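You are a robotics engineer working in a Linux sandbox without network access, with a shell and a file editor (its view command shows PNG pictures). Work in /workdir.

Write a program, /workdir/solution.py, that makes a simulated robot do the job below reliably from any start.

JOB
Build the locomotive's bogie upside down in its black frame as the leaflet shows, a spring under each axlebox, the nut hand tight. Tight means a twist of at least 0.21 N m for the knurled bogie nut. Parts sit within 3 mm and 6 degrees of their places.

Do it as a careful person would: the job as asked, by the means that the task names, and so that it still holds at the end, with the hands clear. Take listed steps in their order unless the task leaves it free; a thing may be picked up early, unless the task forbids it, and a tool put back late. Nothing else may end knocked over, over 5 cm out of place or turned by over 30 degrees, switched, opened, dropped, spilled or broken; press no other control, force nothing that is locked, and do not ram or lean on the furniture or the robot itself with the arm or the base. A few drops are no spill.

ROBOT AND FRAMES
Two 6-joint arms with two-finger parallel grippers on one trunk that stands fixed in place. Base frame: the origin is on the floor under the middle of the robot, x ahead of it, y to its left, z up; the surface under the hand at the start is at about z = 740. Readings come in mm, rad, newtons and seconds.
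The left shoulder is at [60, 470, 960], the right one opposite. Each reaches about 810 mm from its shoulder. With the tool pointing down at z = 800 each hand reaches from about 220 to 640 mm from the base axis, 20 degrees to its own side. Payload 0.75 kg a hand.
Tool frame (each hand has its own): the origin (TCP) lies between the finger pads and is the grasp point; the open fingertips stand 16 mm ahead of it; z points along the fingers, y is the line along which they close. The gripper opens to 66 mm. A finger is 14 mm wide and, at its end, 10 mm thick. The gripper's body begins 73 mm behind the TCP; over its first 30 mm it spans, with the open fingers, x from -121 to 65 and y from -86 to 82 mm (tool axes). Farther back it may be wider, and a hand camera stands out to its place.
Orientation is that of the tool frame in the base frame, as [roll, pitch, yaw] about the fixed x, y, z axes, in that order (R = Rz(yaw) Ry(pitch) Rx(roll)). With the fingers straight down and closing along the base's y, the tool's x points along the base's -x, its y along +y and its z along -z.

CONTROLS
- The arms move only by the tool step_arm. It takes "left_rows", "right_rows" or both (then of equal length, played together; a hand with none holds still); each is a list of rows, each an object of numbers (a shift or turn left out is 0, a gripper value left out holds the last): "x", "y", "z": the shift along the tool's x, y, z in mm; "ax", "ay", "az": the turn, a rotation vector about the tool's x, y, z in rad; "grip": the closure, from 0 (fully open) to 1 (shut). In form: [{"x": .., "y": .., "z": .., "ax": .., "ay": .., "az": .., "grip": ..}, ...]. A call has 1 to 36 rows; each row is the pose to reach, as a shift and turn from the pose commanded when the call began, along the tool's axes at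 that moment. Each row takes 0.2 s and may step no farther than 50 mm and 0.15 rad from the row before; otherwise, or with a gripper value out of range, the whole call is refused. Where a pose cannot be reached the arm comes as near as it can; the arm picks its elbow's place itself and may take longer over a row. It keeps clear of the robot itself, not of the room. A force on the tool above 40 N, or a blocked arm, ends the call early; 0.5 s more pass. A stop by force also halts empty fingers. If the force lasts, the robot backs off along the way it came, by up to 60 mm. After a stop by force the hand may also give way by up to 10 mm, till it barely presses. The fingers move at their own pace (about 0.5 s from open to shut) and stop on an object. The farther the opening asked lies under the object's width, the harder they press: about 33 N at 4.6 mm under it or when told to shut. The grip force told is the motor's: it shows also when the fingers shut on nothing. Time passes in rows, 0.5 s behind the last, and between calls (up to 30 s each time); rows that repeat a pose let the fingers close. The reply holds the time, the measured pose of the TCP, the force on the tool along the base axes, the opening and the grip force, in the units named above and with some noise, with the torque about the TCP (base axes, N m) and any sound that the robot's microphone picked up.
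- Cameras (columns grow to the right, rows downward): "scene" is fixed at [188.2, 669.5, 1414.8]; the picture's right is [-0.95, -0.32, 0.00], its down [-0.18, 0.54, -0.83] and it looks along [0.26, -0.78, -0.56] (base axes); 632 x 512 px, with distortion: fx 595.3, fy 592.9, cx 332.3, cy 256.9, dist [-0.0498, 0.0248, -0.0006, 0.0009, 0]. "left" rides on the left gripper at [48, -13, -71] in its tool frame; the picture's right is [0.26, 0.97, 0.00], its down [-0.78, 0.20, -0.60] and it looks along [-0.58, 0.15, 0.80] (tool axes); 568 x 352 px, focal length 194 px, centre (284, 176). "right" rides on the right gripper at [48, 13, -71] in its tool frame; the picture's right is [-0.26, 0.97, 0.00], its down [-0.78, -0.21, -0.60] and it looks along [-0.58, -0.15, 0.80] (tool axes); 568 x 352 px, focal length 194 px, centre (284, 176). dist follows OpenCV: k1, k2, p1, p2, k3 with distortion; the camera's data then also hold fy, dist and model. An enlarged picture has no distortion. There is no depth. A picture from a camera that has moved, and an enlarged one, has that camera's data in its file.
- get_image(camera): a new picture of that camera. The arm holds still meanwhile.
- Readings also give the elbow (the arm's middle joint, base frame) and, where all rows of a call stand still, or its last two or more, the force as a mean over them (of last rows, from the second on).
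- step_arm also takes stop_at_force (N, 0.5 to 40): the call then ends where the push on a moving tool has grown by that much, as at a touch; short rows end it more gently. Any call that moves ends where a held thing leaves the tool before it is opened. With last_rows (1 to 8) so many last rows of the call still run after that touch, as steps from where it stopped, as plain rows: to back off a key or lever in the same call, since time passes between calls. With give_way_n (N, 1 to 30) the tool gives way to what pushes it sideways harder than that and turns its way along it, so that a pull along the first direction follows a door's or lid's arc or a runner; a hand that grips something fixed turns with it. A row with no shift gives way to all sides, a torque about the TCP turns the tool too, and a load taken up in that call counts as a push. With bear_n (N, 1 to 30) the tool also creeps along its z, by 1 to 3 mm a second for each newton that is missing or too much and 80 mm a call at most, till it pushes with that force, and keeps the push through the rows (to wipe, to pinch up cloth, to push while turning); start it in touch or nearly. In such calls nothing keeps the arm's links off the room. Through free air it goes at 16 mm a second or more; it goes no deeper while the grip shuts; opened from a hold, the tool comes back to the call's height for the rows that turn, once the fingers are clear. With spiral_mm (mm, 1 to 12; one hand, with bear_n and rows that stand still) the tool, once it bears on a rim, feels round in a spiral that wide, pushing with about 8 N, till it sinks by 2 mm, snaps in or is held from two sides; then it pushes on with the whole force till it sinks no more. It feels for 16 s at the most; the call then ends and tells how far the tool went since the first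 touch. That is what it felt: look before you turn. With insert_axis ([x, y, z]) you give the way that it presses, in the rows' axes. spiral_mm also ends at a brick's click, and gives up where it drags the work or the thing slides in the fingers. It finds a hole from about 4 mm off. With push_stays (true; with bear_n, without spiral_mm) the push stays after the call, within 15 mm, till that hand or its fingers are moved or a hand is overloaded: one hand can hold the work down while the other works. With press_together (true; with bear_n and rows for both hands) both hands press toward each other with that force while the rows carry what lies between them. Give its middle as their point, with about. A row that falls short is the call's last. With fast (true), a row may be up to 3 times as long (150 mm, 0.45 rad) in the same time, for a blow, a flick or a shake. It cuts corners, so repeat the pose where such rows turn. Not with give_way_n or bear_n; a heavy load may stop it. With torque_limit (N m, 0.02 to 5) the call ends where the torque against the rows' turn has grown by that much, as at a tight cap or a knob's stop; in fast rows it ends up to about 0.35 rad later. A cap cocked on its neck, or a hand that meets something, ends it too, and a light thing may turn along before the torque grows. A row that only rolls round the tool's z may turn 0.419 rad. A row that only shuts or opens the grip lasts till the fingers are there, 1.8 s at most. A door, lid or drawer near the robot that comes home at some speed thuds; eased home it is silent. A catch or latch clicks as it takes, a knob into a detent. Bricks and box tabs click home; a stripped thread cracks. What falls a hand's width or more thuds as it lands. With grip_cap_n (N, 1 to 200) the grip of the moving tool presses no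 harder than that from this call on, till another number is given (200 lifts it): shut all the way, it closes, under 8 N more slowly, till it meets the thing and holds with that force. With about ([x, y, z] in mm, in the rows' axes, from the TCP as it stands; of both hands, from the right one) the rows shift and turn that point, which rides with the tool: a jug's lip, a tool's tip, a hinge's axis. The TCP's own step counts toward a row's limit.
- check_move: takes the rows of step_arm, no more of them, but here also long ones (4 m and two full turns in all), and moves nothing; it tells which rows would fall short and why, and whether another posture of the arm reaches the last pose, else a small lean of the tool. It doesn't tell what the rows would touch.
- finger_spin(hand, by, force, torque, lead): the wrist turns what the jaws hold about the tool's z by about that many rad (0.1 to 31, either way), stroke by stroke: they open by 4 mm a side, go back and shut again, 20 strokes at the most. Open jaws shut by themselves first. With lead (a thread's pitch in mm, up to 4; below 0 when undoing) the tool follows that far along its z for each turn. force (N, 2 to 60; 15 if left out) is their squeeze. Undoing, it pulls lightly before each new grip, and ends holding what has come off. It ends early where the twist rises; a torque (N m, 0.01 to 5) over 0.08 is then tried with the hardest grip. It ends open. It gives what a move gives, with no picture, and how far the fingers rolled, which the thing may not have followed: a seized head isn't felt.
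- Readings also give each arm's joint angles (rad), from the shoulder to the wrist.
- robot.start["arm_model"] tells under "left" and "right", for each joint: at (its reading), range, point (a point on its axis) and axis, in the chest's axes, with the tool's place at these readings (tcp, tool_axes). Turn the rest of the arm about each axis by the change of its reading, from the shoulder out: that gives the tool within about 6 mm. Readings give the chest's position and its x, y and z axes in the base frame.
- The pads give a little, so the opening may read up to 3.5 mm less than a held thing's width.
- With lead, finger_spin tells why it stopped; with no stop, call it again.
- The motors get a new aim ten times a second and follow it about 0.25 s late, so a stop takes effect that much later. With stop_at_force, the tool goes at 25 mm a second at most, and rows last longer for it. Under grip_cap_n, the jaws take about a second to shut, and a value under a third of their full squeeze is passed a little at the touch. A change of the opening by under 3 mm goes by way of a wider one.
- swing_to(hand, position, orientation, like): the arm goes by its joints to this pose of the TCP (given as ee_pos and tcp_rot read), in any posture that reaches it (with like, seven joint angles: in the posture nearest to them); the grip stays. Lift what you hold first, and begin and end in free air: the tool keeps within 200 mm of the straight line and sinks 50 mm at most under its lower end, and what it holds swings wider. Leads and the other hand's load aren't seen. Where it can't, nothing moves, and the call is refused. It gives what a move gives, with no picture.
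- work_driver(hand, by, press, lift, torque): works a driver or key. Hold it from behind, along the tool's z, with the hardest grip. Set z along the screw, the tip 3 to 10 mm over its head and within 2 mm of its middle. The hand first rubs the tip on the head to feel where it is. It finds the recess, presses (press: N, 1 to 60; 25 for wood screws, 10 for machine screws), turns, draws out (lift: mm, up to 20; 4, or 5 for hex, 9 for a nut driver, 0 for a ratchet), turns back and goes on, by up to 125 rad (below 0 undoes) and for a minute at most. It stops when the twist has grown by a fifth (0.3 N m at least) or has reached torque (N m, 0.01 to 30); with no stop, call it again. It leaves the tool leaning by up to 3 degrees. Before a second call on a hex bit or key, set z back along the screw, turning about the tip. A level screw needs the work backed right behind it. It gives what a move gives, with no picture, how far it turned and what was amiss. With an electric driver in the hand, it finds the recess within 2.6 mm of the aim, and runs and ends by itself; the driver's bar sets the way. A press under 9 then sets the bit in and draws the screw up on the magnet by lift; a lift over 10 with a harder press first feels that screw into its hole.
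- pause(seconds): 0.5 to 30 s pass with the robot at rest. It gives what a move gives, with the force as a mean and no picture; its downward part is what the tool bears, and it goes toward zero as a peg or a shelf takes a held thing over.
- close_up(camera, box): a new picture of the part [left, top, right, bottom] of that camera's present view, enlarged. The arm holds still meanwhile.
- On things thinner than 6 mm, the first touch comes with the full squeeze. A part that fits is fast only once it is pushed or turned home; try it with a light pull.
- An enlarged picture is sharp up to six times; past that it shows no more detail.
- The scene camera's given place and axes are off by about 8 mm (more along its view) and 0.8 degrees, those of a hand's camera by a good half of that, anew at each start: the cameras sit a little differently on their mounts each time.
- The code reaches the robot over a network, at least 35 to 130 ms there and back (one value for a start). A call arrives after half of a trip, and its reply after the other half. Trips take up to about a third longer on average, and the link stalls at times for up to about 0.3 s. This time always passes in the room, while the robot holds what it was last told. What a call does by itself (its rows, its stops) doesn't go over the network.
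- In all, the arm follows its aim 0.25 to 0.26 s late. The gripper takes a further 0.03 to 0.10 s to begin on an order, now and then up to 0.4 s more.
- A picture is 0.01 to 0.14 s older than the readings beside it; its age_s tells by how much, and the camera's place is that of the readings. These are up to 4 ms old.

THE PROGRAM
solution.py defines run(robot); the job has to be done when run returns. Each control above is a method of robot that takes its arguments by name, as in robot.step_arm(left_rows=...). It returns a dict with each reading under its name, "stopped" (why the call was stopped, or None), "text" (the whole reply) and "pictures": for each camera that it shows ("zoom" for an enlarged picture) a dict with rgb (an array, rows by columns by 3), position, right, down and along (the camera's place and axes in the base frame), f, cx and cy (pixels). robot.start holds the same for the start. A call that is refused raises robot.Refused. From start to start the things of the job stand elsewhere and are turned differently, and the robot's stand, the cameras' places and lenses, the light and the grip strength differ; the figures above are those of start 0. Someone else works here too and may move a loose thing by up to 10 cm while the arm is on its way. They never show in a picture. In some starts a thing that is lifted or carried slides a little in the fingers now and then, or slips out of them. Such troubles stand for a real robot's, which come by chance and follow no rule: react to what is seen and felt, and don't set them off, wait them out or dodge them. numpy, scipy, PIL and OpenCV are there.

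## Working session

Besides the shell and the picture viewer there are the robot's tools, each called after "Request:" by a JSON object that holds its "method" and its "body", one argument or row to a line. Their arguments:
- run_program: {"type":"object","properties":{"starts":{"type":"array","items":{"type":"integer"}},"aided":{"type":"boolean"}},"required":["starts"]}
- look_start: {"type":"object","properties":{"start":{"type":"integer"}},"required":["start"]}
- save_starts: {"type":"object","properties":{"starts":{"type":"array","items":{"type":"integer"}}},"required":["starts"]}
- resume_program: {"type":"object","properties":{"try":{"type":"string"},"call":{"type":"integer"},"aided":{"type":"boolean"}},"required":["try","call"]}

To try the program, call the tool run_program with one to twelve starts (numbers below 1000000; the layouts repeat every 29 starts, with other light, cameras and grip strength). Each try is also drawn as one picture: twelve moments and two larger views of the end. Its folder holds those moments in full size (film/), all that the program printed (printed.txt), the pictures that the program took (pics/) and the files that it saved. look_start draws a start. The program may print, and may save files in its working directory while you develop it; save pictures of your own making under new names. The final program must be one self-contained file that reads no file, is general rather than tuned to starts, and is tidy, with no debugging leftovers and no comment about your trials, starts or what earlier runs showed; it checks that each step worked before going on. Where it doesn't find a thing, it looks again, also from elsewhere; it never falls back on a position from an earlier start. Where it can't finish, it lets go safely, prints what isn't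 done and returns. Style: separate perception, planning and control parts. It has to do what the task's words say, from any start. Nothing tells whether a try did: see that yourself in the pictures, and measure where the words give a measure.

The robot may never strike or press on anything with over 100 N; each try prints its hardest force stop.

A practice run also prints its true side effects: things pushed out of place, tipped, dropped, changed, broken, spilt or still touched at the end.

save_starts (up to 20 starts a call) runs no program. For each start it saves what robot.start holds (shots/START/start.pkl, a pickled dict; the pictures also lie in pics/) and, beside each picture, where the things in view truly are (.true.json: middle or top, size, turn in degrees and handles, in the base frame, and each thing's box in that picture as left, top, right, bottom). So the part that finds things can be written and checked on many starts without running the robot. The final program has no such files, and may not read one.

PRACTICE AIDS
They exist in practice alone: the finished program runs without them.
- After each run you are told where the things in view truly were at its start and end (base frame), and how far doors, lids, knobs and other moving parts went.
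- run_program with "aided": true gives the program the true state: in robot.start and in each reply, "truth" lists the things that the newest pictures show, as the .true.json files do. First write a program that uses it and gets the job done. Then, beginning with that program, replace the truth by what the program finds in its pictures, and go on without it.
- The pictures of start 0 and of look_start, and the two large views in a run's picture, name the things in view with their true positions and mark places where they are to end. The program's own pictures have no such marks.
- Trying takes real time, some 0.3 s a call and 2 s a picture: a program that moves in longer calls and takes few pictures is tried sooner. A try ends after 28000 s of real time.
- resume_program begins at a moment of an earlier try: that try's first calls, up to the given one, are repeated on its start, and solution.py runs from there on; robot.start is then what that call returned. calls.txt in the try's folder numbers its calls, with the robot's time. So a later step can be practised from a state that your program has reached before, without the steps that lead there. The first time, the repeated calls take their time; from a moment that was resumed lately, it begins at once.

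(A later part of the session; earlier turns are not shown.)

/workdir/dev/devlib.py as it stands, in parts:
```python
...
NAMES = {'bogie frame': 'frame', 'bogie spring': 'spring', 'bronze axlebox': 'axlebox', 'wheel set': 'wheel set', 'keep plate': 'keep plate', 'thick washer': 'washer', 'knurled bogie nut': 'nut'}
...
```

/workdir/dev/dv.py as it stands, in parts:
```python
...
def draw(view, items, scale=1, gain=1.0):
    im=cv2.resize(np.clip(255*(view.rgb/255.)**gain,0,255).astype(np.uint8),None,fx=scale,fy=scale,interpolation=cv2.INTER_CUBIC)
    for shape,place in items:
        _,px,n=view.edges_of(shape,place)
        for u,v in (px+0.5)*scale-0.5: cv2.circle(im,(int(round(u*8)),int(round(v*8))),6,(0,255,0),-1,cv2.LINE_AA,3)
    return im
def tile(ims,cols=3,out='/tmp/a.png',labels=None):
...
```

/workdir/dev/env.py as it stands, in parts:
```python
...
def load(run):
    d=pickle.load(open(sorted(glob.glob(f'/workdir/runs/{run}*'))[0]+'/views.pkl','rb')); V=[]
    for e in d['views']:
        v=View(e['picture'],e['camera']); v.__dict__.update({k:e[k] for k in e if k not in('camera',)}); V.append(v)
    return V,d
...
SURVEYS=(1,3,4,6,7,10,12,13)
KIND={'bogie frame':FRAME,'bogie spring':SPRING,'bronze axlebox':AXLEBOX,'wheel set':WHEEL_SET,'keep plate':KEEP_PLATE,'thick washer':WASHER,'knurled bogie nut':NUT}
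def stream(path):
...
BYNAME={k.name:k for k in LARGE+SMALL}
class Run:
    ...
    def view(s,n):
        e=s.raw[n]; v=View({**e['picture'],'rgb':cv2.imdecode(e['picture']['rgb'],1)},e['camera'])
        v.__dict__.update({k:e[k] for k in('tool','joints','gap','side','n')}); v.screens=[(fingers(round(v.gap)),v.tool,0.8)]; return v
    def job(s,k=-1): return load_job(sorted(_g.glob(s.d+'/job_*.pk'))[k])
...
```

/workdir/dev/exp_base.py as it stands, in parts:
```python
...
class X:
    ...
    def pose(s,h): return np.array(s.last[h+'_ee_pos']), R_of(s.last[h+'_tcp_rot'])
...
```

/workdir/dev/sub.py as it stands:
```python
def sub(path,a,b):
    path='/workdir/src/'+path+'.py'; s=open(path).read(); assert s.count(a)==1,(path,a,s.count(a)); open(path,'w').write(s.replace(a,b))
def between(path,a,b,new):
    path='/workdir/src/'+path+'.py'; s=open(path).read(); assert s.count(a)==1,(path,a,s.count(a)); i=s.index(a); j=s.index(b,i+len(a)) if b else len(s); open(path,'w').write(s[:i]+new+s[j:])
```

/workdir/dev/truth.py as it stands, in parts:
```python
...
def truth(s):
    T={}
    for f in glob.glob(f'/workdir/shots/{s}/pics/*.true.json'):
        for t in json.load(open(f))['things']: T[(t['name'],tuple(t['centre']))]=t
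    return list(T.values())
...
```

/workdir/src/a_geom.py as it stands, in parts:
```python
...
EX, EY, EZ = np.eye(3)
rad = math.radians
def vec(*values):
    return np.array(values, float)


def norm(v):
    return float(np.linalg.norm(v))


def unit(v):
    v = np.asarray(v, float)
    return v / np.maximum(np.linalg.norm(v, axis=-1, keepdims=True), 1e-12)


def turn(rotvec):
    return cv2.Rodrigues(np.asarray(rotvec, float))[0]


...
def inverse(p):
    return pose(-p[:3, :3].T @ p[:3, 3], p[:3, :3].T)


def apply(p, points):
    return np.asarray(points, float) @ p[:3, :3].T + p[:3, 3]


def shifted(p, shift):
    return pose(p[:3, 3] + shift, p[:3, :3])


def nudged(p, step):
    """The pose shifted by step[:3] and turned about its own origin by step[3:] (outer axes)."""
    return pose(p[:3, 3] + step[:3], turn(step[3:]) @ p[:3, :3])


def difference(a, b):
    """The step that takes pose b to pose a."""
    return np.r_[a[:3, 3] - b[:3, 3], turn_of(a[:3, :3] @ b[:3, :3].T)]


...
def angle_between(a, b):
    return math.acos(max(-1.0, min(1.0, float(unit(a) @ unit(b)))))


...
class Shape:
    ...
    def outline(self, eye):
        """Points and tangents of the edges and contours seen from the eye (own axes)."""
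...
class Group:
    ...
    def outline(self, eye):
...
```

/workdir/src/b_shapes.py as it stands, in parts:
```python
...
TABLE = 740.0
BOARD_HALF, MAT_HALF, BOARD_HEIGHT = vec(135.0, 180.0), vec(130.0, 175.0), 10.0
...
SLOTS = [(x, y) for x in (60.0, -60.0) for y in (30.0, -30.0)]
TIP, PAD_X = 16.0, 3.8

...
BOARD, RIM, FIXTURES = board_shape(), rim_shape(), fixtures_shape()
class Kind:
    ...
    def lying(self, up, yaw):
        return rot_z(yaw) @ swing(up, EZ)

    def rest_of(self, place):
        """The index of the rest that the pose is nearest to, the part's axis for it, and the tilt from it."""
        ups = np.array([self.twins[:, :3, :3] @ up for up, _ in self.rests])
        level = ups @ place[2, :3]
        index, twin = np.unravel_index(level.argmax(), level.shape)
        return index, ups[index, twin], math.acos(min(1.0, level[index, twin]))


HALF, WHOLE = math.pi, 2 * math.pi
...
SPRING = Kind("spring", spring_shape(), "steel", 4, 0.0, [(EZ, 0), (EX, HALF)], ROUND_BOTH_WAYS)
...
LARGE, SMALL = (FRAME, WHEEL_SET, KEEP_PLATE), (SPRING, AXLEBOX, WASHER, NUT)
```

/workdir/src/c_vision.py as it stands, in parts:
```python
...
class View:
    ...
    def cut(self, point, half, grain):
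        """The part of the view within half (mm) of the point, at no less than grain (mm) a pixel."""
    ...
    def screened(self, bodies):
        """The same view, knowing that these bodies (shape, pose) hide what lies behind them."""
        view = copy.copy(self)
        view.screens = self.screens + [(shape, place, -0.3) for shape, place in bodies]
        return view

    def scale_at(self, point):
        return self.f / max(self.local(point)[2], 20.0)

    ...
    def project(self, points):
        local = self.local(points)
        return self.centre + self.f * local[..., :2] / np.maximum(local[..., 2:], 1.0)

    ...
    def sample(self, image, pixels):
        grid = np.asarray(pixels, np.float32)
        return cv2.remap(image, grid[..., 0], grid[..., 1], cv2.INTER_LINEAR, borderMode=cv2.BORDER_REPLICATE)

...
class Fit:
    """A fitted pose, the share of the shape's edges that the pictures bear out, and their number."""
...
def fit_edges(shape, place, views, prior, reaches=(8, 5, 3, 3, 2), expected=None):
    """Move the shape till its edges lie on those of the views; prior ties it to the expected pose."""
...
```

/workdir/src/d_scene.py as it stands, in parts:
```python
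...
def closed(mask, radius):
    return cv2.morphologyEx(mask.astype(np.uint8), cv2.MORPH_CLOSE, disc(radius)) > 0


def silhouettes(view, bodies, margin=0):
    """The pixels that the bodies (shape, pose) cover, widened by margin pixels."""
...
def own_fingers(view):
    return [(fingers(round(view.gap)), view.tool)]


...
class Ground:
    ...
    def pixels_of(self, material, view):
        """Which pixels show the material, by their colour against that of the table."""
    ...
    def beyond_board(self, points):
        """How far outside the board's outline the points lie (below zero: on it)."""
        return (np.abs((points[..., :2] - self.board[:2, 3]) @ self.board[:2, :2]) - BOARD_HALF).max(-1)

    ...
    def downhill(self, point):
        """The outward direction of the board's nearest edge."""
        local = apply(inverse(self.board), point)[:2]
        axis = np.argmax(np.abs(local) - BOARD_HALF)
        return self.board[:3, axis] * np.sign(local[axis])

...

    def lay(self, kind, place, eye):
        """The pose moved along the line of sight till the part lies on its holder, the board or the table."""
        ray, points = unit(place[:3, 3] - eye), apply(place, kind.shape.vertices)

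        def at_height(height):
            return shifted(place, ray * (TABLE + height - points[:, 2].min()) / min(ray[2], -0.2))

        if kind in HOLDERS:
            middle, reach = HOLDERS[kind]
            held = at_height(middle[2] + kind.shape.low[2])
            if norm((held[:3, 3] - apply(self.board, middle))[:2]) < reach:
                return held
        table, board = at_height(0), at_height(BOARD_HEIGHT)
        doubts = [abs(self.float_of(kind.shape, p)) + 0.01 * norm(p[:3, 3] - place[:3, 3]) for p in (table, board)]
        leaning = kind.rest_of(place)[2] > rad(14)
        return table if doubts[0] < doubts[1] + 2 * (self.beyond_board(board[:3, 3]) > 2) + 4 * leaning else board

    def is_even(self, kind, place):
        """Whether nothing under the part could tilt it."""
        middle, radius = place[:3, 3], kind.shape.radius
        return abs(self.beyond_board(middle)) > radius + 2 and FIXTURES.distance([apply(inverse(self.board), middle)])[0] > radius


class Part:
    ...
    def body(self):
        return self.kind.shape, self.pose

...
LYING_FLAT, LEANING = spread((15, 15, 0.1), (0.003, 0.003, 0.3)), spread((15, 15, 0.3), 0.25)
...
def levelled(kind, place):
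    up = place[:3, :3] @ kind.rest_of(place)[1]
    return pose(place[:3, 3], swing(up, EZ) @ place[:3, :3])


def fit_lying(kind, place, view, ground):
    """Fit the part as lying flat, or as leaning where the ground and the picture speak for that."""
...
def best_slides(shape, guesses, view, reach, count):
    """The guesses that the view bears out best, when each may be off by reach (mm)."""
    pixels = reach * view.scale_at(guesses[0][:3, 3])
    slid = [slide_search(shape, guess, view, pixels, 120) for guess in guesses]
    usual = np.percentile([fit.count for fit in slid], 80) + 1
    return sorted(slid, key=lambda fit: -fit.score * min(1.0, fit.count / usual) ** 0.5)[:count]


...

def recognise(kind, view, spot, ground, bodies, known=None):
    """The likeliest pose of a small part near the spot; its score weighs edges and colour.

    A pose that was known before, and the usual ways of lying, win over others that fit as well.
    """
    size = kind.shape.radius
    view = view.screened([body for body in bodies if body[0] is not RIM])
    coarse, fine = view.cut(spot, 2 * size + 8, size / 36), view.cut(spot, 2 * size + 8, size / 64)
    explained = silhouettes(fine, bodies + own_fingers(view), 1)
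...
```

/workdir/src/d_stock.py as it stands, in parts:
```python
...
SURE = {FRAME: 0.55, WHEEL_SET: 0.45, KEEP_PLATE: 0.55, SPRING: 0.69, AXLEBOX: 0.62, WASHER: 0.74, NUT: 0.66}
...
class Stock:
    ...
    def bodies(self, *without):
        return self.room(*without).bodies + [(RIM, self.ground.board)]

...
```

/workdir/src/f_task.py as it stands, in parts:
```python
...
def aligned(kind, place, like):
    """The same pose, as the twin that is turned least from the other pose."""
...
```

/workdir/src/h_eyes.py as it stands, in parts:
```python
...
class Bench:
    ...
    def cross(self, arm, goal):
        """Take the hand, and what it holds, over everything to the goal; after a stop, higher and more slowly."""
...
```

View /tmp/a.png

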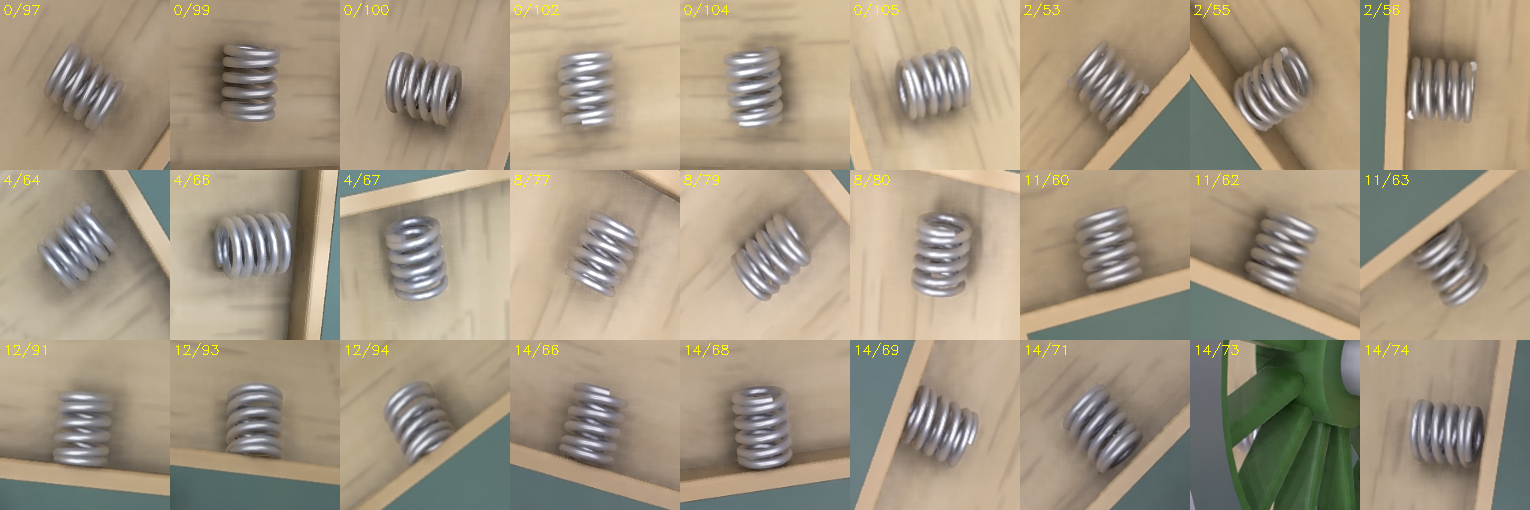

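```bash
cd /workdir && cat > /tmp/s3.py <<'EOF'
exec(open('/workdir/dev/env.py').read())
def ribbing(place, view, pitch=3.0, hand=1):
    eye = apply(inverse(place), view.eye)
    a, z = np.meshgrid(math.atan2(eye[1], eye[0]) + np.linspace(-0.9, 0.9, 13), np.linspace(-1.5, 1.5, 36) * pitch)
    points = apply(place, np.dstack([5.5 * np.cos(a), 5.5 * np.sin(a), z]))
    tone = view.sample(view.tone, view.project(points)).mean(2)
    tone -= tone.mean(0)
    wave = np.exp(1j * (2 * math.pi * z / pitch - hand * a))
    amp = abs((tone * wave).mean())
    return amp * math.sqrt(2) / math.sqrt((tone ** 2).mean() + 0.02 ** 2), amp
out=[]
for s in (0,2,4,8,11,12,14):
    R=Run('047_%d'%s); T,L=pickle.load(open(R.d+'/truth.pk','rb')); job=R.job(); st=job.stock
    st.parts=[p for p in st.parts if p.kind is not SPRING]
    for i,(n,t) in enumerate(L):
        v=R.view(n); f=recognise(SPRING,v,t['p']+vec(2,-2,5),st.ground,st.bodies())
        out.append((s,n,f.pose))
        print(s,n,'%.2f'%f.score,np.round(f.parts,2),'rest',SPRING.rest_of(f.pose)[0],f.flat,f.pose[:3,3]-t['p'],'yaw %.0f'%(np.degrees(math.atan2(f.pose[1,2],f.pose[0,2]))%180),np.array([ribbing(f.pose,v,p,h)[0] for p,h in ((2.6,1),(2.8,1),(3.0,1),(3.2,1),(3.0,-1))]))
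pickle.dump(out,open('/tmp/s3.pk','wb'))
EOF
time python3 /tmp/s3.py
```

```text
0 97 0.51 [0.35 0.73] rest 0 True [ 0.69 -0.9   1.  ] yaw 31 [0.1 0.1 0.1 0.1 0.1]
0 98 0.53 [0.38 0.74] rest 1 True [-0.87 -1.3  -0.15] yaw 0 [0.8  0.87 0.83 0.68 0.55]
0 99 0.58 [0.49 0.69] rest 1 True [-0.75 -1.25 -0.15] yaw 1 [0.86 0.92 0.87 0.69 0.54]
0 100 0.61 [0.54 0.69] rest 1 True [-0.47 -0.69 -0.15] yaw 1 [0.61 0.75 0.76 0.65 0.48]
0 101 0.59 [0.58 0.6 ] rest 1 True [ 0.33 -0.7  -0.15] yaw 7 [0.7  0.74 0.69 0.54 0.71]
0 102 0.61 [0.55 0.69] rest 1 True [-0.57 -2.01 -0.15] yaw 2 [0.68 0.74 0.64 0.48 0.45]
0 103 0.55 [0.38 0.81] rest 1 True [ 1.69 -2.54 -0.15] yaw 0 [0.79 0.86 0.83 0.69 0.6 ]
0 104 0.50 [0.32 0.77] rest 1 True [ 0.04 -2.12 -0.15] yaw 9 [0.69 0.71 0.62 0.45 0.68]
0 105 0.60 [0.49 0.73] rest 1 True [-0.1  -0.75 -0.15] yaw 178 [0.62 0.73 0.74 0.62 0.39]
0 106 0.58 [0.47 0.73] rest 1 True [-0.29 -0.78 -0.15] yaw 178 [0.61 0.74 0.77 0.69 0.28]
2 53 0.61 [0.59 0.63] rest 1 True [ 4.13 -0.22  9.85] yaw 0 [0.78 0.73 0.58 0.4  0.5 ]
2 54 0.70 [0.54 0.9 ] rest 1 True [ 0.87  0.7  -0.15] yaw 1 [0.77 0.83 0.78 0.63 0.58]
2 55 0.63 [0.48 0.83] rest 1 True [ 1.89  0.75 -0.15] yaw 1 [0.75 0.84 0.81 0.67 0.55]
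2 56 0.71 [0.68 0.75] rest 1 True [ 0.69 -4.16  9.85] yaw 180 [0.84 0.86 0.73 0.49 0.35]
2 57 0.57 [0.45 0.72] rest 1 True [-1.4   0.4  -0.15] yaw 178 [0.64 0.75 0.76 0.67 0.37]
4 64 0.57 [0.52 0.62] rest 1 True [-1.85 -2.75 -0.15] yaw 98 [0.73 0.72 0.63 0.48 0.41]
4 65 0.64 [0.55 0.74] rest 1 True [-1.64 -0.71 -0.15] yaw 97 [0.64 0.72 0.7  0.57 0.31]
4 66 0.55 [0.39 0.77] rest 1 True [-1.73 -1.35 -0.15] yaw 93 [0.7  0.79 0.76 0.61 0.33]
4 67 0.58 [0.43 0.78] rest 1 True [-2.1  -0.73 -0.15] yaw 94 [0.72 0.81 0.79 0.63 0.38]
4 68 0.58 [0.44 0.76] rest 1 True [-1.55 -0.7  -0.15] yaw 108 [0.37 0.34 0.28 0.22 0.72]
8 77 0.54 [0.39 0.74] rest 0 True [-2.49 -1.87  1.  ] yaw 111 [0.1 0.1 0.1 0.1 0.1]
8 78 0.59 [0.44 0.79] rest 1 True [-1.22 -1.62 -0.15] yaw 89 [0.7  0.78 0.75 0.62 0.55]
8 79 0.57 [0.42 0.77] rest 1 True [-1.18 -0.09 -0.15] yaw 88 [0.59 0.68 0.68 0.56 0.47]
8 80 0.58 [0.44 0.76] rest 1 True [-0.98  0.11 -0.15] yaw 88 [0.74 0.84 0.84 0.71 0.53]
8 81 0.50 [0.42 0.59] rest 0 True [-2.29 -0.09  1.  ] yaw 124 [0.03 0.04 0.04 0.05 0.04]
11 60 0.51 [0.49 0.53] rest 1 True [2.97 1.31 9.85] yaw 179 [0.22 0.09 0.32 0.48 0.26]
11 61 0.64 [0.49 0.83] rest 1 True [-0.4   0.76 -0.15] yaw 0 [0.81 0.89 0.85 0.71 0.59]
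11 62 0.58 [0.5  0.67] rest 1 True [-0.54 -0.32 -0.14] yaw 178 [0.72 0.76 0.71 0.59 0.29]
11 63 0.55 [0.44 0.68] rest 1 True [-3.64  0.07 -0.15] yaw 178 [0.64 0.63 0.54 0.44 0.23]
11 64 0.65 [0.55 0.78] rest 1 False [-0.98 -0.42  0.32] yaw 5 [0.69 0.74 0.69 0.56 0.8 ]
12 91 0.54 [0.47 0.62] rest 1 True [-4.44  0.34  9.85] yaw 3 [0.3  0.33 0.45 0.53 0.38]
12 92 0.64 [0.63 0.64] rest 1 True [-0.36 -5.06  9.85] yaw 4 [0.76 0.7  0.52 0.29 0.43]
12 93 0.48 [0.35 0.66] rest 1 True [ 2.1   0.33 -0.15] yaw 178 [0.7  0.68 0.6  0.47 0.27]
12 94 0.57 [0.42 0.77] rest 1 True [ 0.33  1.1  -0.15] yaw 178 [0.71 0.82 0.81 0.71 0.42]
12 95 0.50 [0.4  0.63] rest 1 True [ 1.89  1.46 -0.15] yaw 1 [0.64 0.74 0.74 0.63 0.44]
14 66 0.52 [0.41 0.66] rest 1 True [ 1.01 -0.99  9.85] yaw 174 [0.59 0.6  0.49 0.33 0.12]
14 67 0.66 [0.53 0.83] rest 1 True [ 0.8  -0.6  -0.15] yaw 178 [0.75 0.84 0.8  0.64 0.38]
14 68 0.63 [0.48 0.82] rest 1 True [ 0.58 -0.68 -0.15] yaw 178 [0.7  0.77 0.73 0.57 0.35]
14 69 0.60 [0.51 0.71] rest 1 True [-1.41  0.05 -0.15] yaw 1 [0.61 0.74 0.77 0.68 0.63]
14 70 0.58 [0.47 0.71] rest 1 True [-1.18 -0.19 -0.15] yaw 0 [0.62 0.77 0.8  0.72 0.49]
14 71 0.53 [0.34 0.84] rest 1 True [-0.62  0.68 -0.15] yaw 170 [0.65 0.74 0.74 0.65 0.24]
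14 72 0.70 [0.69 0.7 ] rest 1 True [-2.1   3.55  9.86] yaw 179 [0.58 0.53 0.5  0.47 0.42]
14 73 0.00 [0.   0.35] rest 0 True [ 4.93 -1.3   1.  ] yaw 0 [0.11 0.1  0.1  0.09 0.1 ]
14 74 0.64 [0.5  0.81] rest 1 True [-0.16  1.59 -0.15] yaw 177 [0.78 0.87 0.84 0.7  0.39]
14 75 0.00 [0.   0.87] rest 0 True [ 5.59 -3.43  1.  ] yaw 0 [0.16 0.18 0.19 0.2  0.19]
real	0m17.912s
user	0m18.006s
sys	0m0.583s
```

```bash
cd /workdir && cat > /tmp/s4.py <<'EOF'
exec(open('/workdir/dev/env.py').read())
exec(open('/tmp/s3.py').read().split('out=[]')[0].split('\n',1)[1])
ims=[];lab=[]
for s in (0,2,4,8,11,12,14,5,9):
    R=Run('047_%d'%s); T,L=pickle.load(open(R.d+'/truth.pk','rb'))
    S=[t for t in T if t['name']=='bogie spring']
    for n,k,P,sc,_ in R.fits:
        if k!='spring' or sc<0.45: continue
        v=R.view(n); t=min(S,key=lambda t:norm(t['p'][:2]-P[:2,3])); d=norm(t['p'][:2]-P[:2,3])
        ang=np.degrees(angle_between(P[:3,2],v.eye-P[:3,3])); ang=min(ang,180-ang)
        if t['tilt']>45 and d<8: continue
        tag='true' if d<8 else 'FALSE'
        print(s,n,tag,'%.2f'%sc,'rest',SPRING.rest_of(P)[0],'ang %.0f'%ang,'rib %.2f'%ribbing(P,v,2.83)[0], 'd %.1f dz %.1f'%(d,P[2,3]-t['p'][2]) if d<8 else '')
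        if d>=8 and sc>0.55:
            c=v.cut(P[:3,3],22,0.01); ims.append(cv2.resize(draw(c,[(SPRING.shape,P)],1,0.7),(170,170))); lab.append('%d/%d %.2f'%(s,n,sc))
tile(ims,9,labels=lab)
EOF
time python3 /tmp/s4.py
```

```text
0 32 true 0.73 rest 0 ang 31 rib 0.86 d 1.6 dz 0.0
0 35 true 0.77 rest 0 ang 21 rib 0.73 d 0.8 dz -0.0
0 73 FALSE 0.54 rest 1 ang 86 rib 0.36 
0 74 FALSE 0.54 rest 1 ang 86 rib 0.35 
0 76 FALSE 0.47 rest 1 ang 89 rib 0.18 
0 77 FALSE 0.56 rest 1 ang 20 rib 0.12 
0 81 FALSE 0.57 rest 1 ang 88 rib 0.03 
0 82 FALSE 0.54 rest 1 ang 88 rib 0.16 
0 83 FALSE 0.55 rest 1 ang 88 rib 0.16 
0 95 FALSE 0.53 rest 1 ang 88 rib 0.22 
2 31 true 0.80 rest 0 ang 27 rib 0.79 d 0.4 dz -0.0
2 32 true 0.73 rest 0 ang 10 rib 0.15 d 0.8 dz 0.0
2 33 true 0.67 rest 0 ang 8 rib 0.17 d 0.6 dz -0.0
2 34 true 0.87 rest 0 ang 10 rib 0.15 d 0.7 dz 0.0
2 35 true 0.85 rest 0 ang 27 rib 0.80 d 0.4 dz -0.0
2 42 FALSE 0.51 rest 1 ang 62 rib 0.20 
2 51 FALSE 0.54 rest 1 ang 78 rib 0.08 
2 52 FALSE 0.74 rest 1 ang 88 rib 0.33 
4 32 true 0.71 rest 0 ang 23 rib 0.82 d 0.7 dz 0.0
4 33 true 0.72 rest 0 ang 18 rib 0.72 d 0.7 dz 0.0
4 34 true 0.84 rest 0 ang 18 rib 0.75 d 0.7 dz 0.0
4 35 true 0.74 rest 0 ang 23 rib 0.82 d 0.6 dz 0.0
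4 38 true 0.83 rest 0 ang 30 rib 0.91 d 1.4 dz 0.0
4 61 FALSE 0.45 rest 1 ang 83 rib 0.25 
4 63 FALSE 0.70 rest 1 ang 84 rib 0.13 
8 30 FALSE 0.46 rest 1 ang 90 rib 0.10 
8 35 true 0.68 rest 0 ang 28 rib 0.57 d 1.9 dz 0.0
8 39 true 0.72 rest 0 ang 19 rib 0.30 d 2.1 dz 0.0
8 40 true 0.77 rest 0 ang 19 rib 0.32 d 2.0 dz 0.0
8 41 true 0.84 rest 0 ang 23 rib 0.32 d 2.6 dz 0.5
8 60 FALSE 0.64 rest 1 ang 86 rib 0.32 
8 61 FALSE 0.72 rest 1 ang 88 rib 0.31 
8 62 FALSE 0.47 rest 1 ang 79 rib 0.06 
8 65 FALSE 0.46 rest 0 ang 36 rib 0.14 
8 66 FALSE 0.46 rest 1 ang 70 rib 0.03 
8 70 FALSE 0.63 rest 1 ang 87 rib 0.11 
8 76 true 0.87 rest 0 ang 25 rib 0.71 d 1.3 dz 0.0
11 32 true 0.81 rest 0 ang 21 rib 0.38 d 0.9 dz 0.0
11 35 true 0.78 rest 0 ang 16 rib 0.21 d 0.4 dz 0.0
11 36 true 0.88 rest 0 ang 16 rib 0.23 d 0.4 dz 0.0
11 49 true 0.73 rest 0 ang 5 rib 0.19 d 0.5 dz -0.0
11 59 FALSE 0.69 rest 1 ang 89 rib 0.23 
12 31 true 0.81 rest 0 ang 27 rib 0.68 d 0.5 dz 0.0
12 32 true 0.77 rest 0 ang 20 rib 0.16 d 0.3 dz 0.0
12 33 true 0.86 rest 0 ang 20 rib 0.16 d 0.3 dz 0.0
12 36 true 0.80 rest 0 ang 13 rib 0.14 d 0.3 dz 0.0
12 40 FALSE 0.47 rest 1 ang 82 rib 0.15 
12 53 FALSE 0.46 rest 1 ang 86 rib 0.08 
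12 54 FALSE 0.74 rest 1 ang 88 rib 0.34 
12 56 FALSE 0.72 rest 1 ang 88 rib 0.31 
12 57 FALSE 0.55 rest 1 ang 78 rib 0.02 
12 61 FALSE 0.55 rest 1 ang 79 rib 0.35 
12 77 FALSE 0.73 rest 1 ang 88 rib 0.27 
12 88 FALSE 0.62 rest 1 ang 88 rib 0.16 
14 29 true 0.76 rest 0 ang 29 rib 0.88 d 0.4 dz 0.0
14 42 FALSE 0.66 rest 1 ang 88 rib 0.33 
14 43 FALSE 0.53 rest 1 ang 79 rib 0.04 
14 44 FALSE 0.69 rest 1 ang 88 rib 0.33 
14 45 true 0.80 rest 0 ang 15 rib 0.22 d 0.7 dz 0.0
14 49 FALSE 0.45 rest 1 ang 70 rib 0.17 
14 51 FALSE 0.71 rest 1 ang 88 rib 0.14 
14 56 FALSE 0.64 rest 1 ang 88 rib 0.08 
14 58 FALSE 0.71 rest 1 ang 88 rib 0.70 
14 60 FALSE 0.69 rest 1 ang 88 rib 0.18 
5 31 true 0.81 rest 0 ang 28 rib 0.73 d 1.5 dz 0.0
5 32 true 0.83 rest 0 ang 25 rib 0.79 d 1.5 dz 0.0
5 33 true 0.78 rest 0 ang 36 rib 0.82 d 3.1 dz -0.0
5 34 true 0.82 rest 0 ang 20 rib 0.45 d 1.0 dz 0.0
9 33 true 0.76 rest 0 ang 13 rib 0.02 d 1.1 dz 0.0
9 34 true 0.78 rest 0 ang 27 rib 0.73 d 1.2 dz 0.0
9 35 true 0.86 rest 0 ang 13 rib 0.04 d 1.1 dz 0.0
9 36 true 0.70 rest 0 ang 6 rib 0.19 d 0.9 dz -0.0
9 51 true 0.79 rest 0 ang 24 rib 0.77 d 1.7 dz -0.0
real	0m3.596s
user	0m3.049s
sys	0m1.601s
```

View /tmp/a.png

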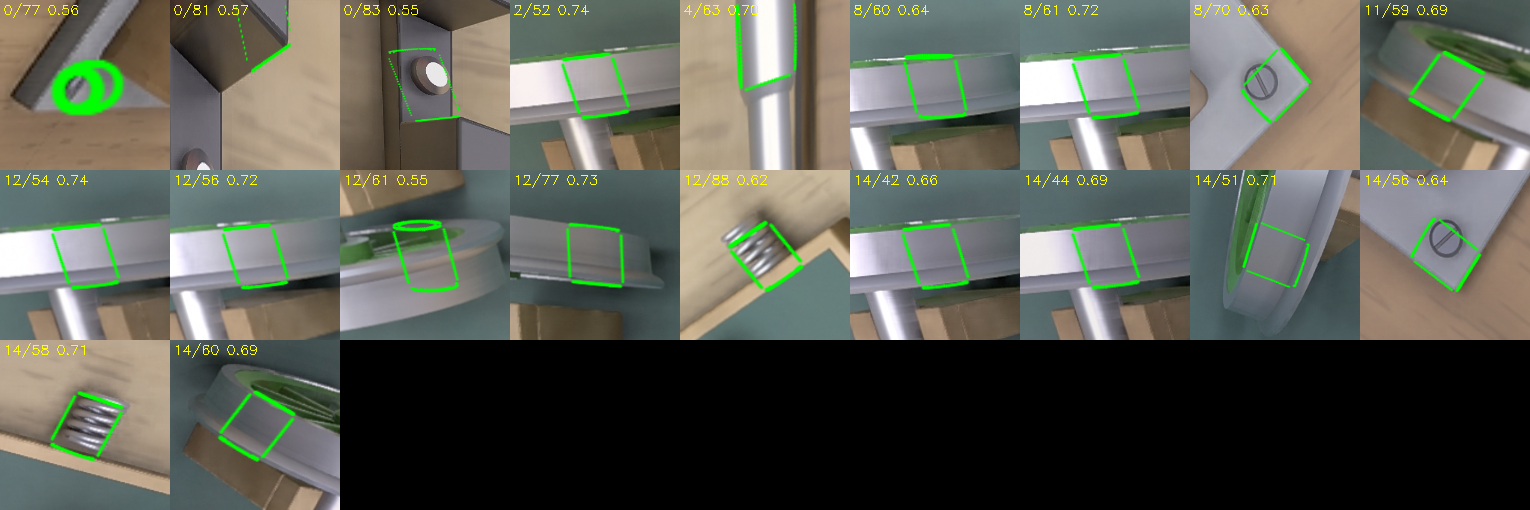

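```bash
cd /workdir && cat > /tmp/ed.py <<'EOF'
exec(open('dev/sub.py').read())
between('d_scene','        table, board = at_height(0), at_height(BOARD_HEIGHT)\n','    def is_even','''        table, board = at_height(0), at_height(BOARD_HEIGHT)
        leaning = kind.rest_of(place)[2] > rad(14)
        if self.beyond_board(board[:3, 3]) > 1.5:
            return table
        if self.sunk(kind.shape, table) > 3 + 4 * leaning:
            return board
        return table if leaning or place[2, 3] < board[2, 3] - 2 else board

''')
sub('d_scene','''    def lay(self, kind, place, eye):''','''    def sunk(self, shape, place):
        """How deep the shape reaches into the board."""
        points = apply(place, shape.vertices)
        return float(np.minimum(-self.beyond_board(points), TABLE + BOARD_HEIGHT - points[:, 2]).max())

    def lay(self, kind, place, eye):''')
between('d_scene','def recognise(',None,'''def ribbing(place, view):
    """How much of the shading along a spring at this pose is that of its coils, from 0 to 1."""
    eye = apply(inverse(place), view.eye)
    around, along = np.meshgrid(math.atan2(eye[1], eye[0]) + np.linspace(-0.9, 0.9, 13), np.linspace(-1.5, 1.5, 36))
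    points = np.dstack([5.5 * np.cos(around), 5.5 * np.sin(around), COIL_PITCH * along])
    tone = view.sample(view.tone, view.project(apply(place, points))).mean(2)
    tone -= tone.mean(0)
    return abs(np.mean(tone * np.exp(1j * (WHOLE * along - around)))) * math.sqrt(2 / (np.mean(tone ** 2) + 0.02 ** 2))


def climb(measure, place):
    """The pose near by, shifted and turned on the table, that the measure rates highest."""
    steps, best = np.diag((1.0, 1.0, 0, 0, 0, 0.06))[[0, 1, 5]], measure(place)
    for size in (2.0, 2.0, 2.0, 1.0, 1.0, 0.5):
        for step in size * steps:
            for trial in (nudged(place, step), nudged(place, -step)):
                value = measure(trial)
                if value > best:
                    place, best = trial, value
                    break
    return Fit(place, best, 0)


class Scrutiny:
    """Weighs the ways in which a small part may lie near a spot, by its edges and its colour."""

    def __init__(self, kind, view, spot, ground, bodies):
        self.kind, self.spot, self.ground, self.eye = kind, spot, ground, view.eye
        size, view = kind.shape.radius, view.screened([body for body in bodies if body[0] is not RIM])
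        self.coarse, self.fine = view.cut(spot, 2 * size + 8, size / 36), view.cut(spot, 2 * size + 8, size / 64)
        self.explained = silhouettes(self.fine, bodies + own_fingers(view), 1)
        self.mask = closed(ground.pixels_of(kind.material, self.fine), 0.8 * self.fine.scale_at(spot))

    def overlap(self, place):
        """How well the part's outline and the pixels of its material agree, from 0 to 1."""
        inside, scale = silhouettes(self.fine, [(self.kind.shape, place)]), self.fine.scale_at(place[:3, 3])
        apart = cv2.distanceTransform((~inside).astype(np.uint8), cv2.DIST_L2, 3) / scale
        stray = (apart > 0.6) & (apart < 4) & self.mask & ~self.explained
        shown = inside & (self.mask | ~self.explained)
        return float((self.mask & inside).sum() / (shown.sum() + stray.sum() + 0.2 * (inside & ~shown).sum() + 1))

    def judged(self, guess):
        """The fit that starts from the guess."""
        kind, guess = self.kind, self.ground.lay(self.kind, guess, self.eye)
        if kind is SPRING and kind.rest_of(guess)[0]:
            return self.lying_spring(guess)
        fit = fit_lying(kind, fit_edges(kind.shape, guess, [self.coarse], LEANING, (4, 3)).pose, self.fine, self.ground)
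        fit.score *= min(1.0, fit.count / (0.6 * len(kind.shape.outline(apply(inverse(fit.pose), self.eye))[0])))
        if kind is SPRING and abs(fit.pose[:3, 2] @ unit(self.eye - fit.pose[:3, 3])) < 0.7:
            fit.score = min(fit.score, ribbing(fit.pose, self.fine))
        fit.score = math.sqrt(fit.score * self.overlap(fit.pose))
        return fit

    def lying_spring(self, guess):
        """A spring on its side has a ragged outline; its coils tell more."""
        guess = self.ground.lay(SPRING, levelled(SPRING, guess), self.eye)
        guess = max((nudged(guess, yaw * np.eye(6)[5]) for yaw in np.arange(0, HALF, rad(12))), key=lambda p: ribbing(p, self.fine))
        if ribbing(guess, self.fine) < 0.3:
            return Fit(guess, 0.0, 0)
        fit = climb(lambda place: math.sqrt(ribbing(place, self.fine) * self.overlap(place)), guess)
        fit.pose, fit.flat = self.ground.lay(SPRING, fit.pose, self.eye), True
        return fit

    def guesses(self, rests, tilts):
        """The few poses in these rests, tilted over the board's edge, that the edges bear out best."""
        kind, hinge = self.kind, np.cross(EZ, self.ground.downhill(self.spot))
        places = [self.ground.lay(kind, pose(self.spot, turn(tilt * hinge) @ kind.lying(up, yaw)), self.eye)
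                  for tilt in tilts for up, span in rests for yaw in np.arange(0, span + 0.01, rad(12.5))]
        count = 1 if kind is SPRING and rests[0][1] else 3
        return [slid.pose for slid in best_slides(kind.shape, places, self.coarse, 0.6 * kind.shape.radius + 3, count)]


def recognise(kind, view, spot, ground, bodies, known=None):
    """The likeliest pose of a small part near the spot.

    A pose that was known before, and the usual ways of lying, win over others that fit as well.
    """
    def merit(fit):
        familiar = known is not None and norm(difference(aligned(kind, fit.pose, known), known)[3:]) < rad(12)
        return fit.score + 0.02 * fit.flat + 0.04 * familiar - 0.05 * (kind.rest_of(fit.pose)[0] > 1) - 0.002 * fit.pose[2, 3]

    scrutiny, size = Scrutiny(kind, view, spot, ground, bodies), kind.shape.radius
    on_edge = abs(ground.beyond_board(spot)) < size + 10
    rounds = [(kind.rests[:1], (0,))] + [(kind.rests[:1], (0.3, 0.55, 0.8))] * int(on_edge) + [(kind.rests[1:], (0,))]
    fits = [Fit(pose(spot), 0.0, 0)]
    if known is not None:
        fits += map(scrutiny.judged, (known, best_slides(kind.shape, [known], scrutiny.coarse, 0.6 * size, 1)[0].pose))
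    for rests, tilts in rounds:
        if rests and not any(fit.flat and fit.score > 0.85 for fit in fits):
            fits += map(scrutiny.judged, scrutiny.guesses(rests, tilts))
    best = max(fits, key=merit)
    ray = best.pose[:3, 3] - view.eye
    for rise in (-BOARD_HEIGHT, BOARD_HEIGHT) if on_edge else ():
        other = ground.lay(kind, shifted(best.pose, ray * rise / ray[2]), view.eye)
        if abs(other[2, 3] - best.pose[2, 3]) > BOARD_HEIGHT / 2:
            return max(best, scrutiny.judged(other), key=merit)
    return best
''')
sub('b_shapes','TIP, PAD_X = 16.0, 3.8','TIP, PAD_X, COIL_PITCH = 16.0, 3.8, 2.85')
EOF
cp -r src /tmp/src_before && python3 /tmp/ed.py && cat > /tmp/s5.py <<'EOF'
exec(open('/workdir/dev/env.py').read())
rng=np.random.default_rng(0)
for s in (0,2,4,8,11,12,14):
    R=Run('047_%d'%s); T,L=pickle.load(open(R.d+'/truth.pk','rb')); job=R.job(); st=job.stock
    st.parts=[p for p in st.parts if p.kind is not SPRING]
    row=[]
    for i,(n,t) in enumerate(L):
        v=R.view(n); ray=t['p']-v.eye; spot=t['p']+ray*(754-t['p'][2])/ray[2]+np.r_[rng.normal(0,1.5,2),0]
        f=recognise(SPRING,v,spot,st.ground,st.bodies()); d=f.pose[:3,3]-t['p']
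        row.append('%d:%.2f r%d %.1f/%.0f y%.0f'%(n,f.score,SPRING.rest_of(f.pose)[0],norm(d[:2]),d[2],np.degrees(math.atan2(f.pose[1,2],f.pose[0,2]))%180))
    print(s,' | '.join(row))
EOF
time python3 /tmp/s5.py
```

```text
0 97:0.77 r1 1.1/-0 y0 | 98:0.80 r1 1.7/-0 y0 | 99:0.79 r1 1.2/-0 y0 | 100:0.73 r1 0.9/-0 y0 | 101:0.71 r1 0.7/-0 y1 | 102:0.78 r1 1.7/-0 y0 | 103:0.84 r1 2.9/-0 y0 | 104:0.81 r1 3.0/-0 y0 | 105:0.75 r1 1.1/-0 y178 | 106:0.78 r1 0.8/-0 y0
2 53:0.81 r1 1.3/-0 y2 | 54:0.86 r1 1.1/-0 y179 | 55:0.84 r1 1.3/-0 y0 | 56:0.85 r1 1.1/-0 y2 | 57:0.83 r1 1.6/-0 y0
4 64:0.77 r1 1.9/-0 y98 | 65:0.74 r1 2.1/-0 y99 | 66:0.82 r1 2.2/-0 y98 | 67:0.82 r1 2.4/-0 y96 | 68:0.85 r1 2.3/-0 y98
8 77:0.78 r1 1.5/-0 y90 | 78:0.78 r1 2.0/-0 y87 | 79:0.74 r1 1.5/-0 y90 | 80:0.81 r1 0.9/-0 y87 | 81:0.81 r1 1.1/-0 y90
11 60:0.47 r0 2.9/1 y175 | 61:0.86 r1 0.6/-0 y178 | 62:0.76 r1 1.3/-0 y180 | 63:0.77 r1 1.6/-0 y180 | 64:0.85 r1 1.6/-0 y180
12 91:0.81 r1 1.4/-0 y2 | 92:0.77 r1 2.1/-0 y3 | 93:0.81 r1 1.0/-0 y0 | 94:0.81 r1 1.1/-0 y2 | 95:0.69 r1 2.3/-0 y3
14 66:0.77 r1 0.8/-0 y2 | 67:0.85 r1 1.7/-0 y180 | 68:0.80 r1 0.9/-0 y2 | 69:0.77 r1 0.5/-0 y180 | 70:0.78 r1 0.5/-0 y180 | 71:0.89 r1 1.2/-0 y178 | 72:0.81 r1 0.8/-0 y177 | 73:0.00 r0 2.8/1 y0 | 74:0.86 r1 1.3/-0 y177 | 75:0.59 r1 3.6/-0 y170
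real	0m12.967s
user	0m12.898s
sys	0m0.666s
```

```bash
cd /workdir && cat > /tmp/ed.py <<'EOF'
exec(open('dev/sub.py').read())
sub('d_scene','''        guess = self.ground.lay(SPRING, levelled(SPRING, guess), self.eye)
''','''        guess = self.ground.lay(SPRING, climb(self.overlap, levelled(SPRING, guess), (2.0, 2.0)).pose, self.eye)
''')
sub('d_scene','def climb(measure, place):','def climb(measure, place, sizes=(2.0, 2.0, 1.0, 1.0, 0.5)):')
sub('d_scene','    for size in (2.0, 2.0, 2.0, 1.0, 1.0, 0.5):','    for size in sizes:')
EOF
python3 /tmp/ed.py; python3 /tmp/s5.py | grep -E '^(11|14)'; cat > /tmp/s6.py <<'EOF'
exec(open('/workdir/dev/env.py').read())
import sys
for s in map(int,sys.argv[1:]):
    R=Run('047_%d'%s); T,L=pickle.load(open(R.d+'/truth.pk','rb')); job=R.job(); st=job.stock
    st.parts=[p for p in st.parts if p.kind in LARGE]
    row=[]; fal=[]
    for n,k,P,sc,_ in R.fits:
        K=BYNAME[k]; v=R.view(n)
        if K not in SMALL: continue
        S=[t for t in T if NAMES.get(t['name'])==k]
        ray=P[:3,3]-v.eye; spot=P[:3,3]+ray*(754-P[2,3])/ray[2]
        f=recognise(K,v,spot,st.ground,st.bodies())
        t=min(S,key=lambda t:norm(t['p'][:2]-f.pose[:2,3])); d=f.pose[:3,3]-t['p']
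        if norm(d[:2])<9:
            if abs(f.score-sc)>0.04 or abs(d[2])>2 or norm(d[:2])>3 or f.score<SURE[K]: row.append('%d %s:%.2f>%.2f %.1f/%.0f t%d'%(n,k[:3],sc,f.score,norm(d[:2]),d[2],t['tilt']))
        elif f.score>SURE[K]-0.12: fal.append('%d %s %.2f'%(n,k[:3],f.score))
    print(s,' | '.join(row)); print('   false',fal)
EOF
(python3 /tmp/s6.py 0 2 4 8 > /tmp/o1 &  python3 /tmp/s6.py 11 12 14 5 9 > /tmp/o2; wait; cat /tmp/o1 /tmp/o2)
```

```text
11 60:0.81 r1 1.7/-0 y180 | 61:0.87 r1 1.1/-0 y2 | 62:0.76 r1 1.1/-0 y180 | 63:0.77 r1 1.3/-0 y178 | 64:0.85 r1 1.6/-0 y180
14 66:0.77 r1 0.6/-0 y2 | 67:0.85 r1 1.7/-0 y180 | 68:0.80 r1 0.9/-0 y2 | 69:0.78 r1 0.5/-0 y180 | 70:0.78 r1 0.5/-0 y180 | 71:0.89 r1 1.2/-0 y178 | 72:0.81 r1 0.8/-0 y177 | 73:0.00 r0 2.8/1 y0 | 74:0.86 r1 1.7/-0 y176 | 75:0.58 r1 1.8/-0 y173
0 33 spr:0.54>0.82 0.6/-0 t90 | 34 spr:0.56>0.82 1.8/-0 t90 | 36 spr:0.55>0.82 1.4/-0 t90 | 50 spr:0.55>0.81 1.0/-0 t90 | 56 spr:0.60>0.78 1.8/-0 t90 | 57 spr:0.61>0.41 3.6/1 t90 | 60 spr:0.57>0.68 3.8/-0 t90 | 64 spr:0.56>0.82 2.0/-0 t90 | 65 spr:0.57>0.80 1.4/-0 t90 | 67 spr:0.57>0.66 0.3/-0 t90 | 68 spr:0.67>0.79 0.7/-0 t90 | 69 spr:0.65>0.79 0.6/-0 t90 | 70 spr:0.50>0.66 0.7/-0 t90 | 87 spr:0.58>0.80 1.3/-0 t90 | 92 spr:0.58>0.82 0.9/-0 t90 | 93 spr:0.48>0.78 2.2/-0 t90
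   false ['48 axl 0.51', '49 axl 0.52', '73 spr 0.61', '74 spr 0.59']
2 33 spr:0.67>0.67 0.6/-0 t0 | 34 spr:0.87>0.73 0.7/0 t0 | 35 spr:0.85>0.80 0.4/-0 t0 | 49 spr:0.70>0.87 1.5/-0 t90
   false []
4 28 axl:0.53>0.53 1.9/0 t0 | 31 spr:0.57>0.84 1.8/-0 t90 | 34 spr:0.84>0.73 0.7/0 t0 | 36 spr:0.58>0.84 1.5/-0 t90 | 39 spr:0.60>0.84 0.5/-0 t90 | 42 spr:0.59>0.79 2.9/-0 t90 | 44 spr:0.60>0.80 3.3/-0 t90
   false ['51 axl 0.53']
8 35 spr:0.68>0.68 1.9/0 t0 | 40 spr:0.77>0.71 2.0/0 t0 | 43 nut:0.86>0.86 3.7/0 t0 | 52 spr:0.56>0.83 0.7/-0 t90 | 68 spr:0.55>0.83 0.6/-0 t90 | 75 spr:0.65>0.82 1.8/-0 t90
   false ['56 axl 0.55']
11 31 spr:0.61>0.82 0.8/-0 t90 | 36 spr:0.88>0.77 0.4/0 t0 | 45 spr:0.68>0.78 1.2/-0 t90 | 56 spr:0.63>0.82 1.8/-0 t90 | 57 spr:0.57>0.83 1.4/-0 t90
   false []
12 31 spr:0.81>0.71 1.6/-0 t0 | 33 spr:0.86>0.76 0.3/0 t0 | 39 spr:0.52>0.85 0.5/-0 t90 | 42 spr:0.63>0.82 0.5/-0 t90 | 62 spr:0.64>0.85 1.1/-0 t90 | 76 spr:0.68>0.86 0.8/-0 t90 | 79 spr:0.51>0.81 0.4/-0 t90 | 88 spr:0.62>0.73 1.8/-0 t90 | 89 spr:0.61>0.82 1.3/-0 t90 | 90 spr:0.56>0.81 1.2/-0 t90
   false ['77 spr 0.61']
14 30 spr:0.60>0.78 1.8/-0 t90 | 40 spr:0.66>0.80 0.2/-0 t90 | 47 spr:0.68>0.83 1.6/-0 t90 | 52 spr:0.69>0.85 1.7/-0 t90 | 53 spr:0.65>0.80 0.1/-0 t90 | 54 spr:0.68>0.81 0.1/-0 t90 | 58 spr:0.71>0.86 3.0/-0 t90 | 63 spr:0.61>0.75 1.0/-0 t90 | 65 spr:0.70>0.83 1.0/-0 t90
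   false []
5 33 spr:0.78>0.83 2.0/0 t0
   false []
9 32 axl:0.49>0.49 1.2/0 t90 | 35 spr:0.86>0.75 1.1/0 t0
   false []
```

```bash
cd /workdir && cat > /tmp/s7.py <<'EOF'
exec(open('/workdir/dev/env.py').read())
ims=[];lab=[]
for s,n in ((0,73),(0,57),(12,77),(2,34),(12,31),(4,28),(9,32)):
    R=Run('047_%d'%s); job=R.job(); st=job.stock
    st.parts=[p for p in st.parts if p.kind in LARGE]
    _,k,P,sc,_=[f for f in R.fits if f[0]==n][0]; K=BYNAME[k]; v=R.view(n)
    ray=P[:3,3]-v.eye; spot=P[:3,3]+ray*(754-P[2,3])/ray[2]
    f=recognise(K,v,spot,st.ground,st.bodies())
    c=v.cut(f.pose[:3,3],24,0.01); ims.append(cv2.resize(draw(c,[(K.shape,f.pose)],1,0.7),(210,210))); lab.append('%d/%d %.2f r%d'%(s,n,f.score,K.rest_of(f.pose)[0]))
tile(ims,7,labels=lab)
EOF
python3 /tmp/s7.py; for s in 2 4 8 11 12 14; do grep -E "^large" runs/047_start$s/log.txt | cut -c1-120; done
```

```text
large wheel set 0.67 0.61 [547.9  171.03 792.14] [-4.1  -1.74  3.06]
large wheel set 0.67 0.38 [559.86  67.99 787.25] [-0.31 -0.26 -0.03]
large keep plate 0.84 0.78 [528.96 -48.14 766.9 ] [-1.02 -0.99  2.81]
large frame 0.74 0.69 [ 518.6  -225.17  742.07] [-2.42  1.79  2.32]
large wheel set 0.58 0.5 [432.36 117.65 788.03] [ 1.64 -3.11  2.47]
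large keep plate 0.87 0.81 [474.26 -44.3  765.82] [ 0.3  -0.58  1.76]
large wheel set 0.63 0.42 [480.2  288.22 769.93] [ 1.49  6.06 -3.96]
large frame 0.62 0.59 [ 408.02 -318.4   742.72] [1.09 3.72 2.97]
large wheel set 0.61 0.52 [546.92 167.54 791.73] [-1.39 -0.42  0.51]
large wheel set 0.63 0.34 [558.66  63.67 786.15] [ 0.49 -1.54 -1.66]
large keep plate 0.74 0.73 [526.44 -51.74 767.23] [-1.21 -0.79  3.12]
large wheel set 0.61 0.39 [561.92  66.09 785.69] [-1.53 -0.48 -0.2 ]
large wheel set 0.63 0.55 [549.09 168.51 791.51] [-1.97 -0.87  1.68]
large keep plate 0.8 0.76 [526.44 -51.3  766.67] [-0.68 -0.78  2.55]
large frame 0.71 0.62 [ 500.48 -286.    742.09] [-0.86  1.38  2.24]
large keep plate 0.84 0.81 [480.78 -50.38 766.68] [-0.12 -0.74  2.59]
large wheel set 0.59 0.37 [509.41  66.25 783.73] [-0.33  2.11  1.8 ]
large wheel set 0.56 0.52 [649.09 319.27 780.79] [-4.68 -2.13  3.61]
large wheel set 0.66 0.43 [559.37 171.16 786.31] [ 0.76 -0.16 -0.14]
large wheel set 0.68 0.4 [563.1   65.34 785.21] [-1.92 -0.34  0.24]
large frame 0.76 0.77 [ 421.41 -206.41  740.84] [0.58 0.47 1.11]
large keep plate 0.86 0.8 [529.07 -50.29 766.12] [-0.77 -0.64  2.06]
```

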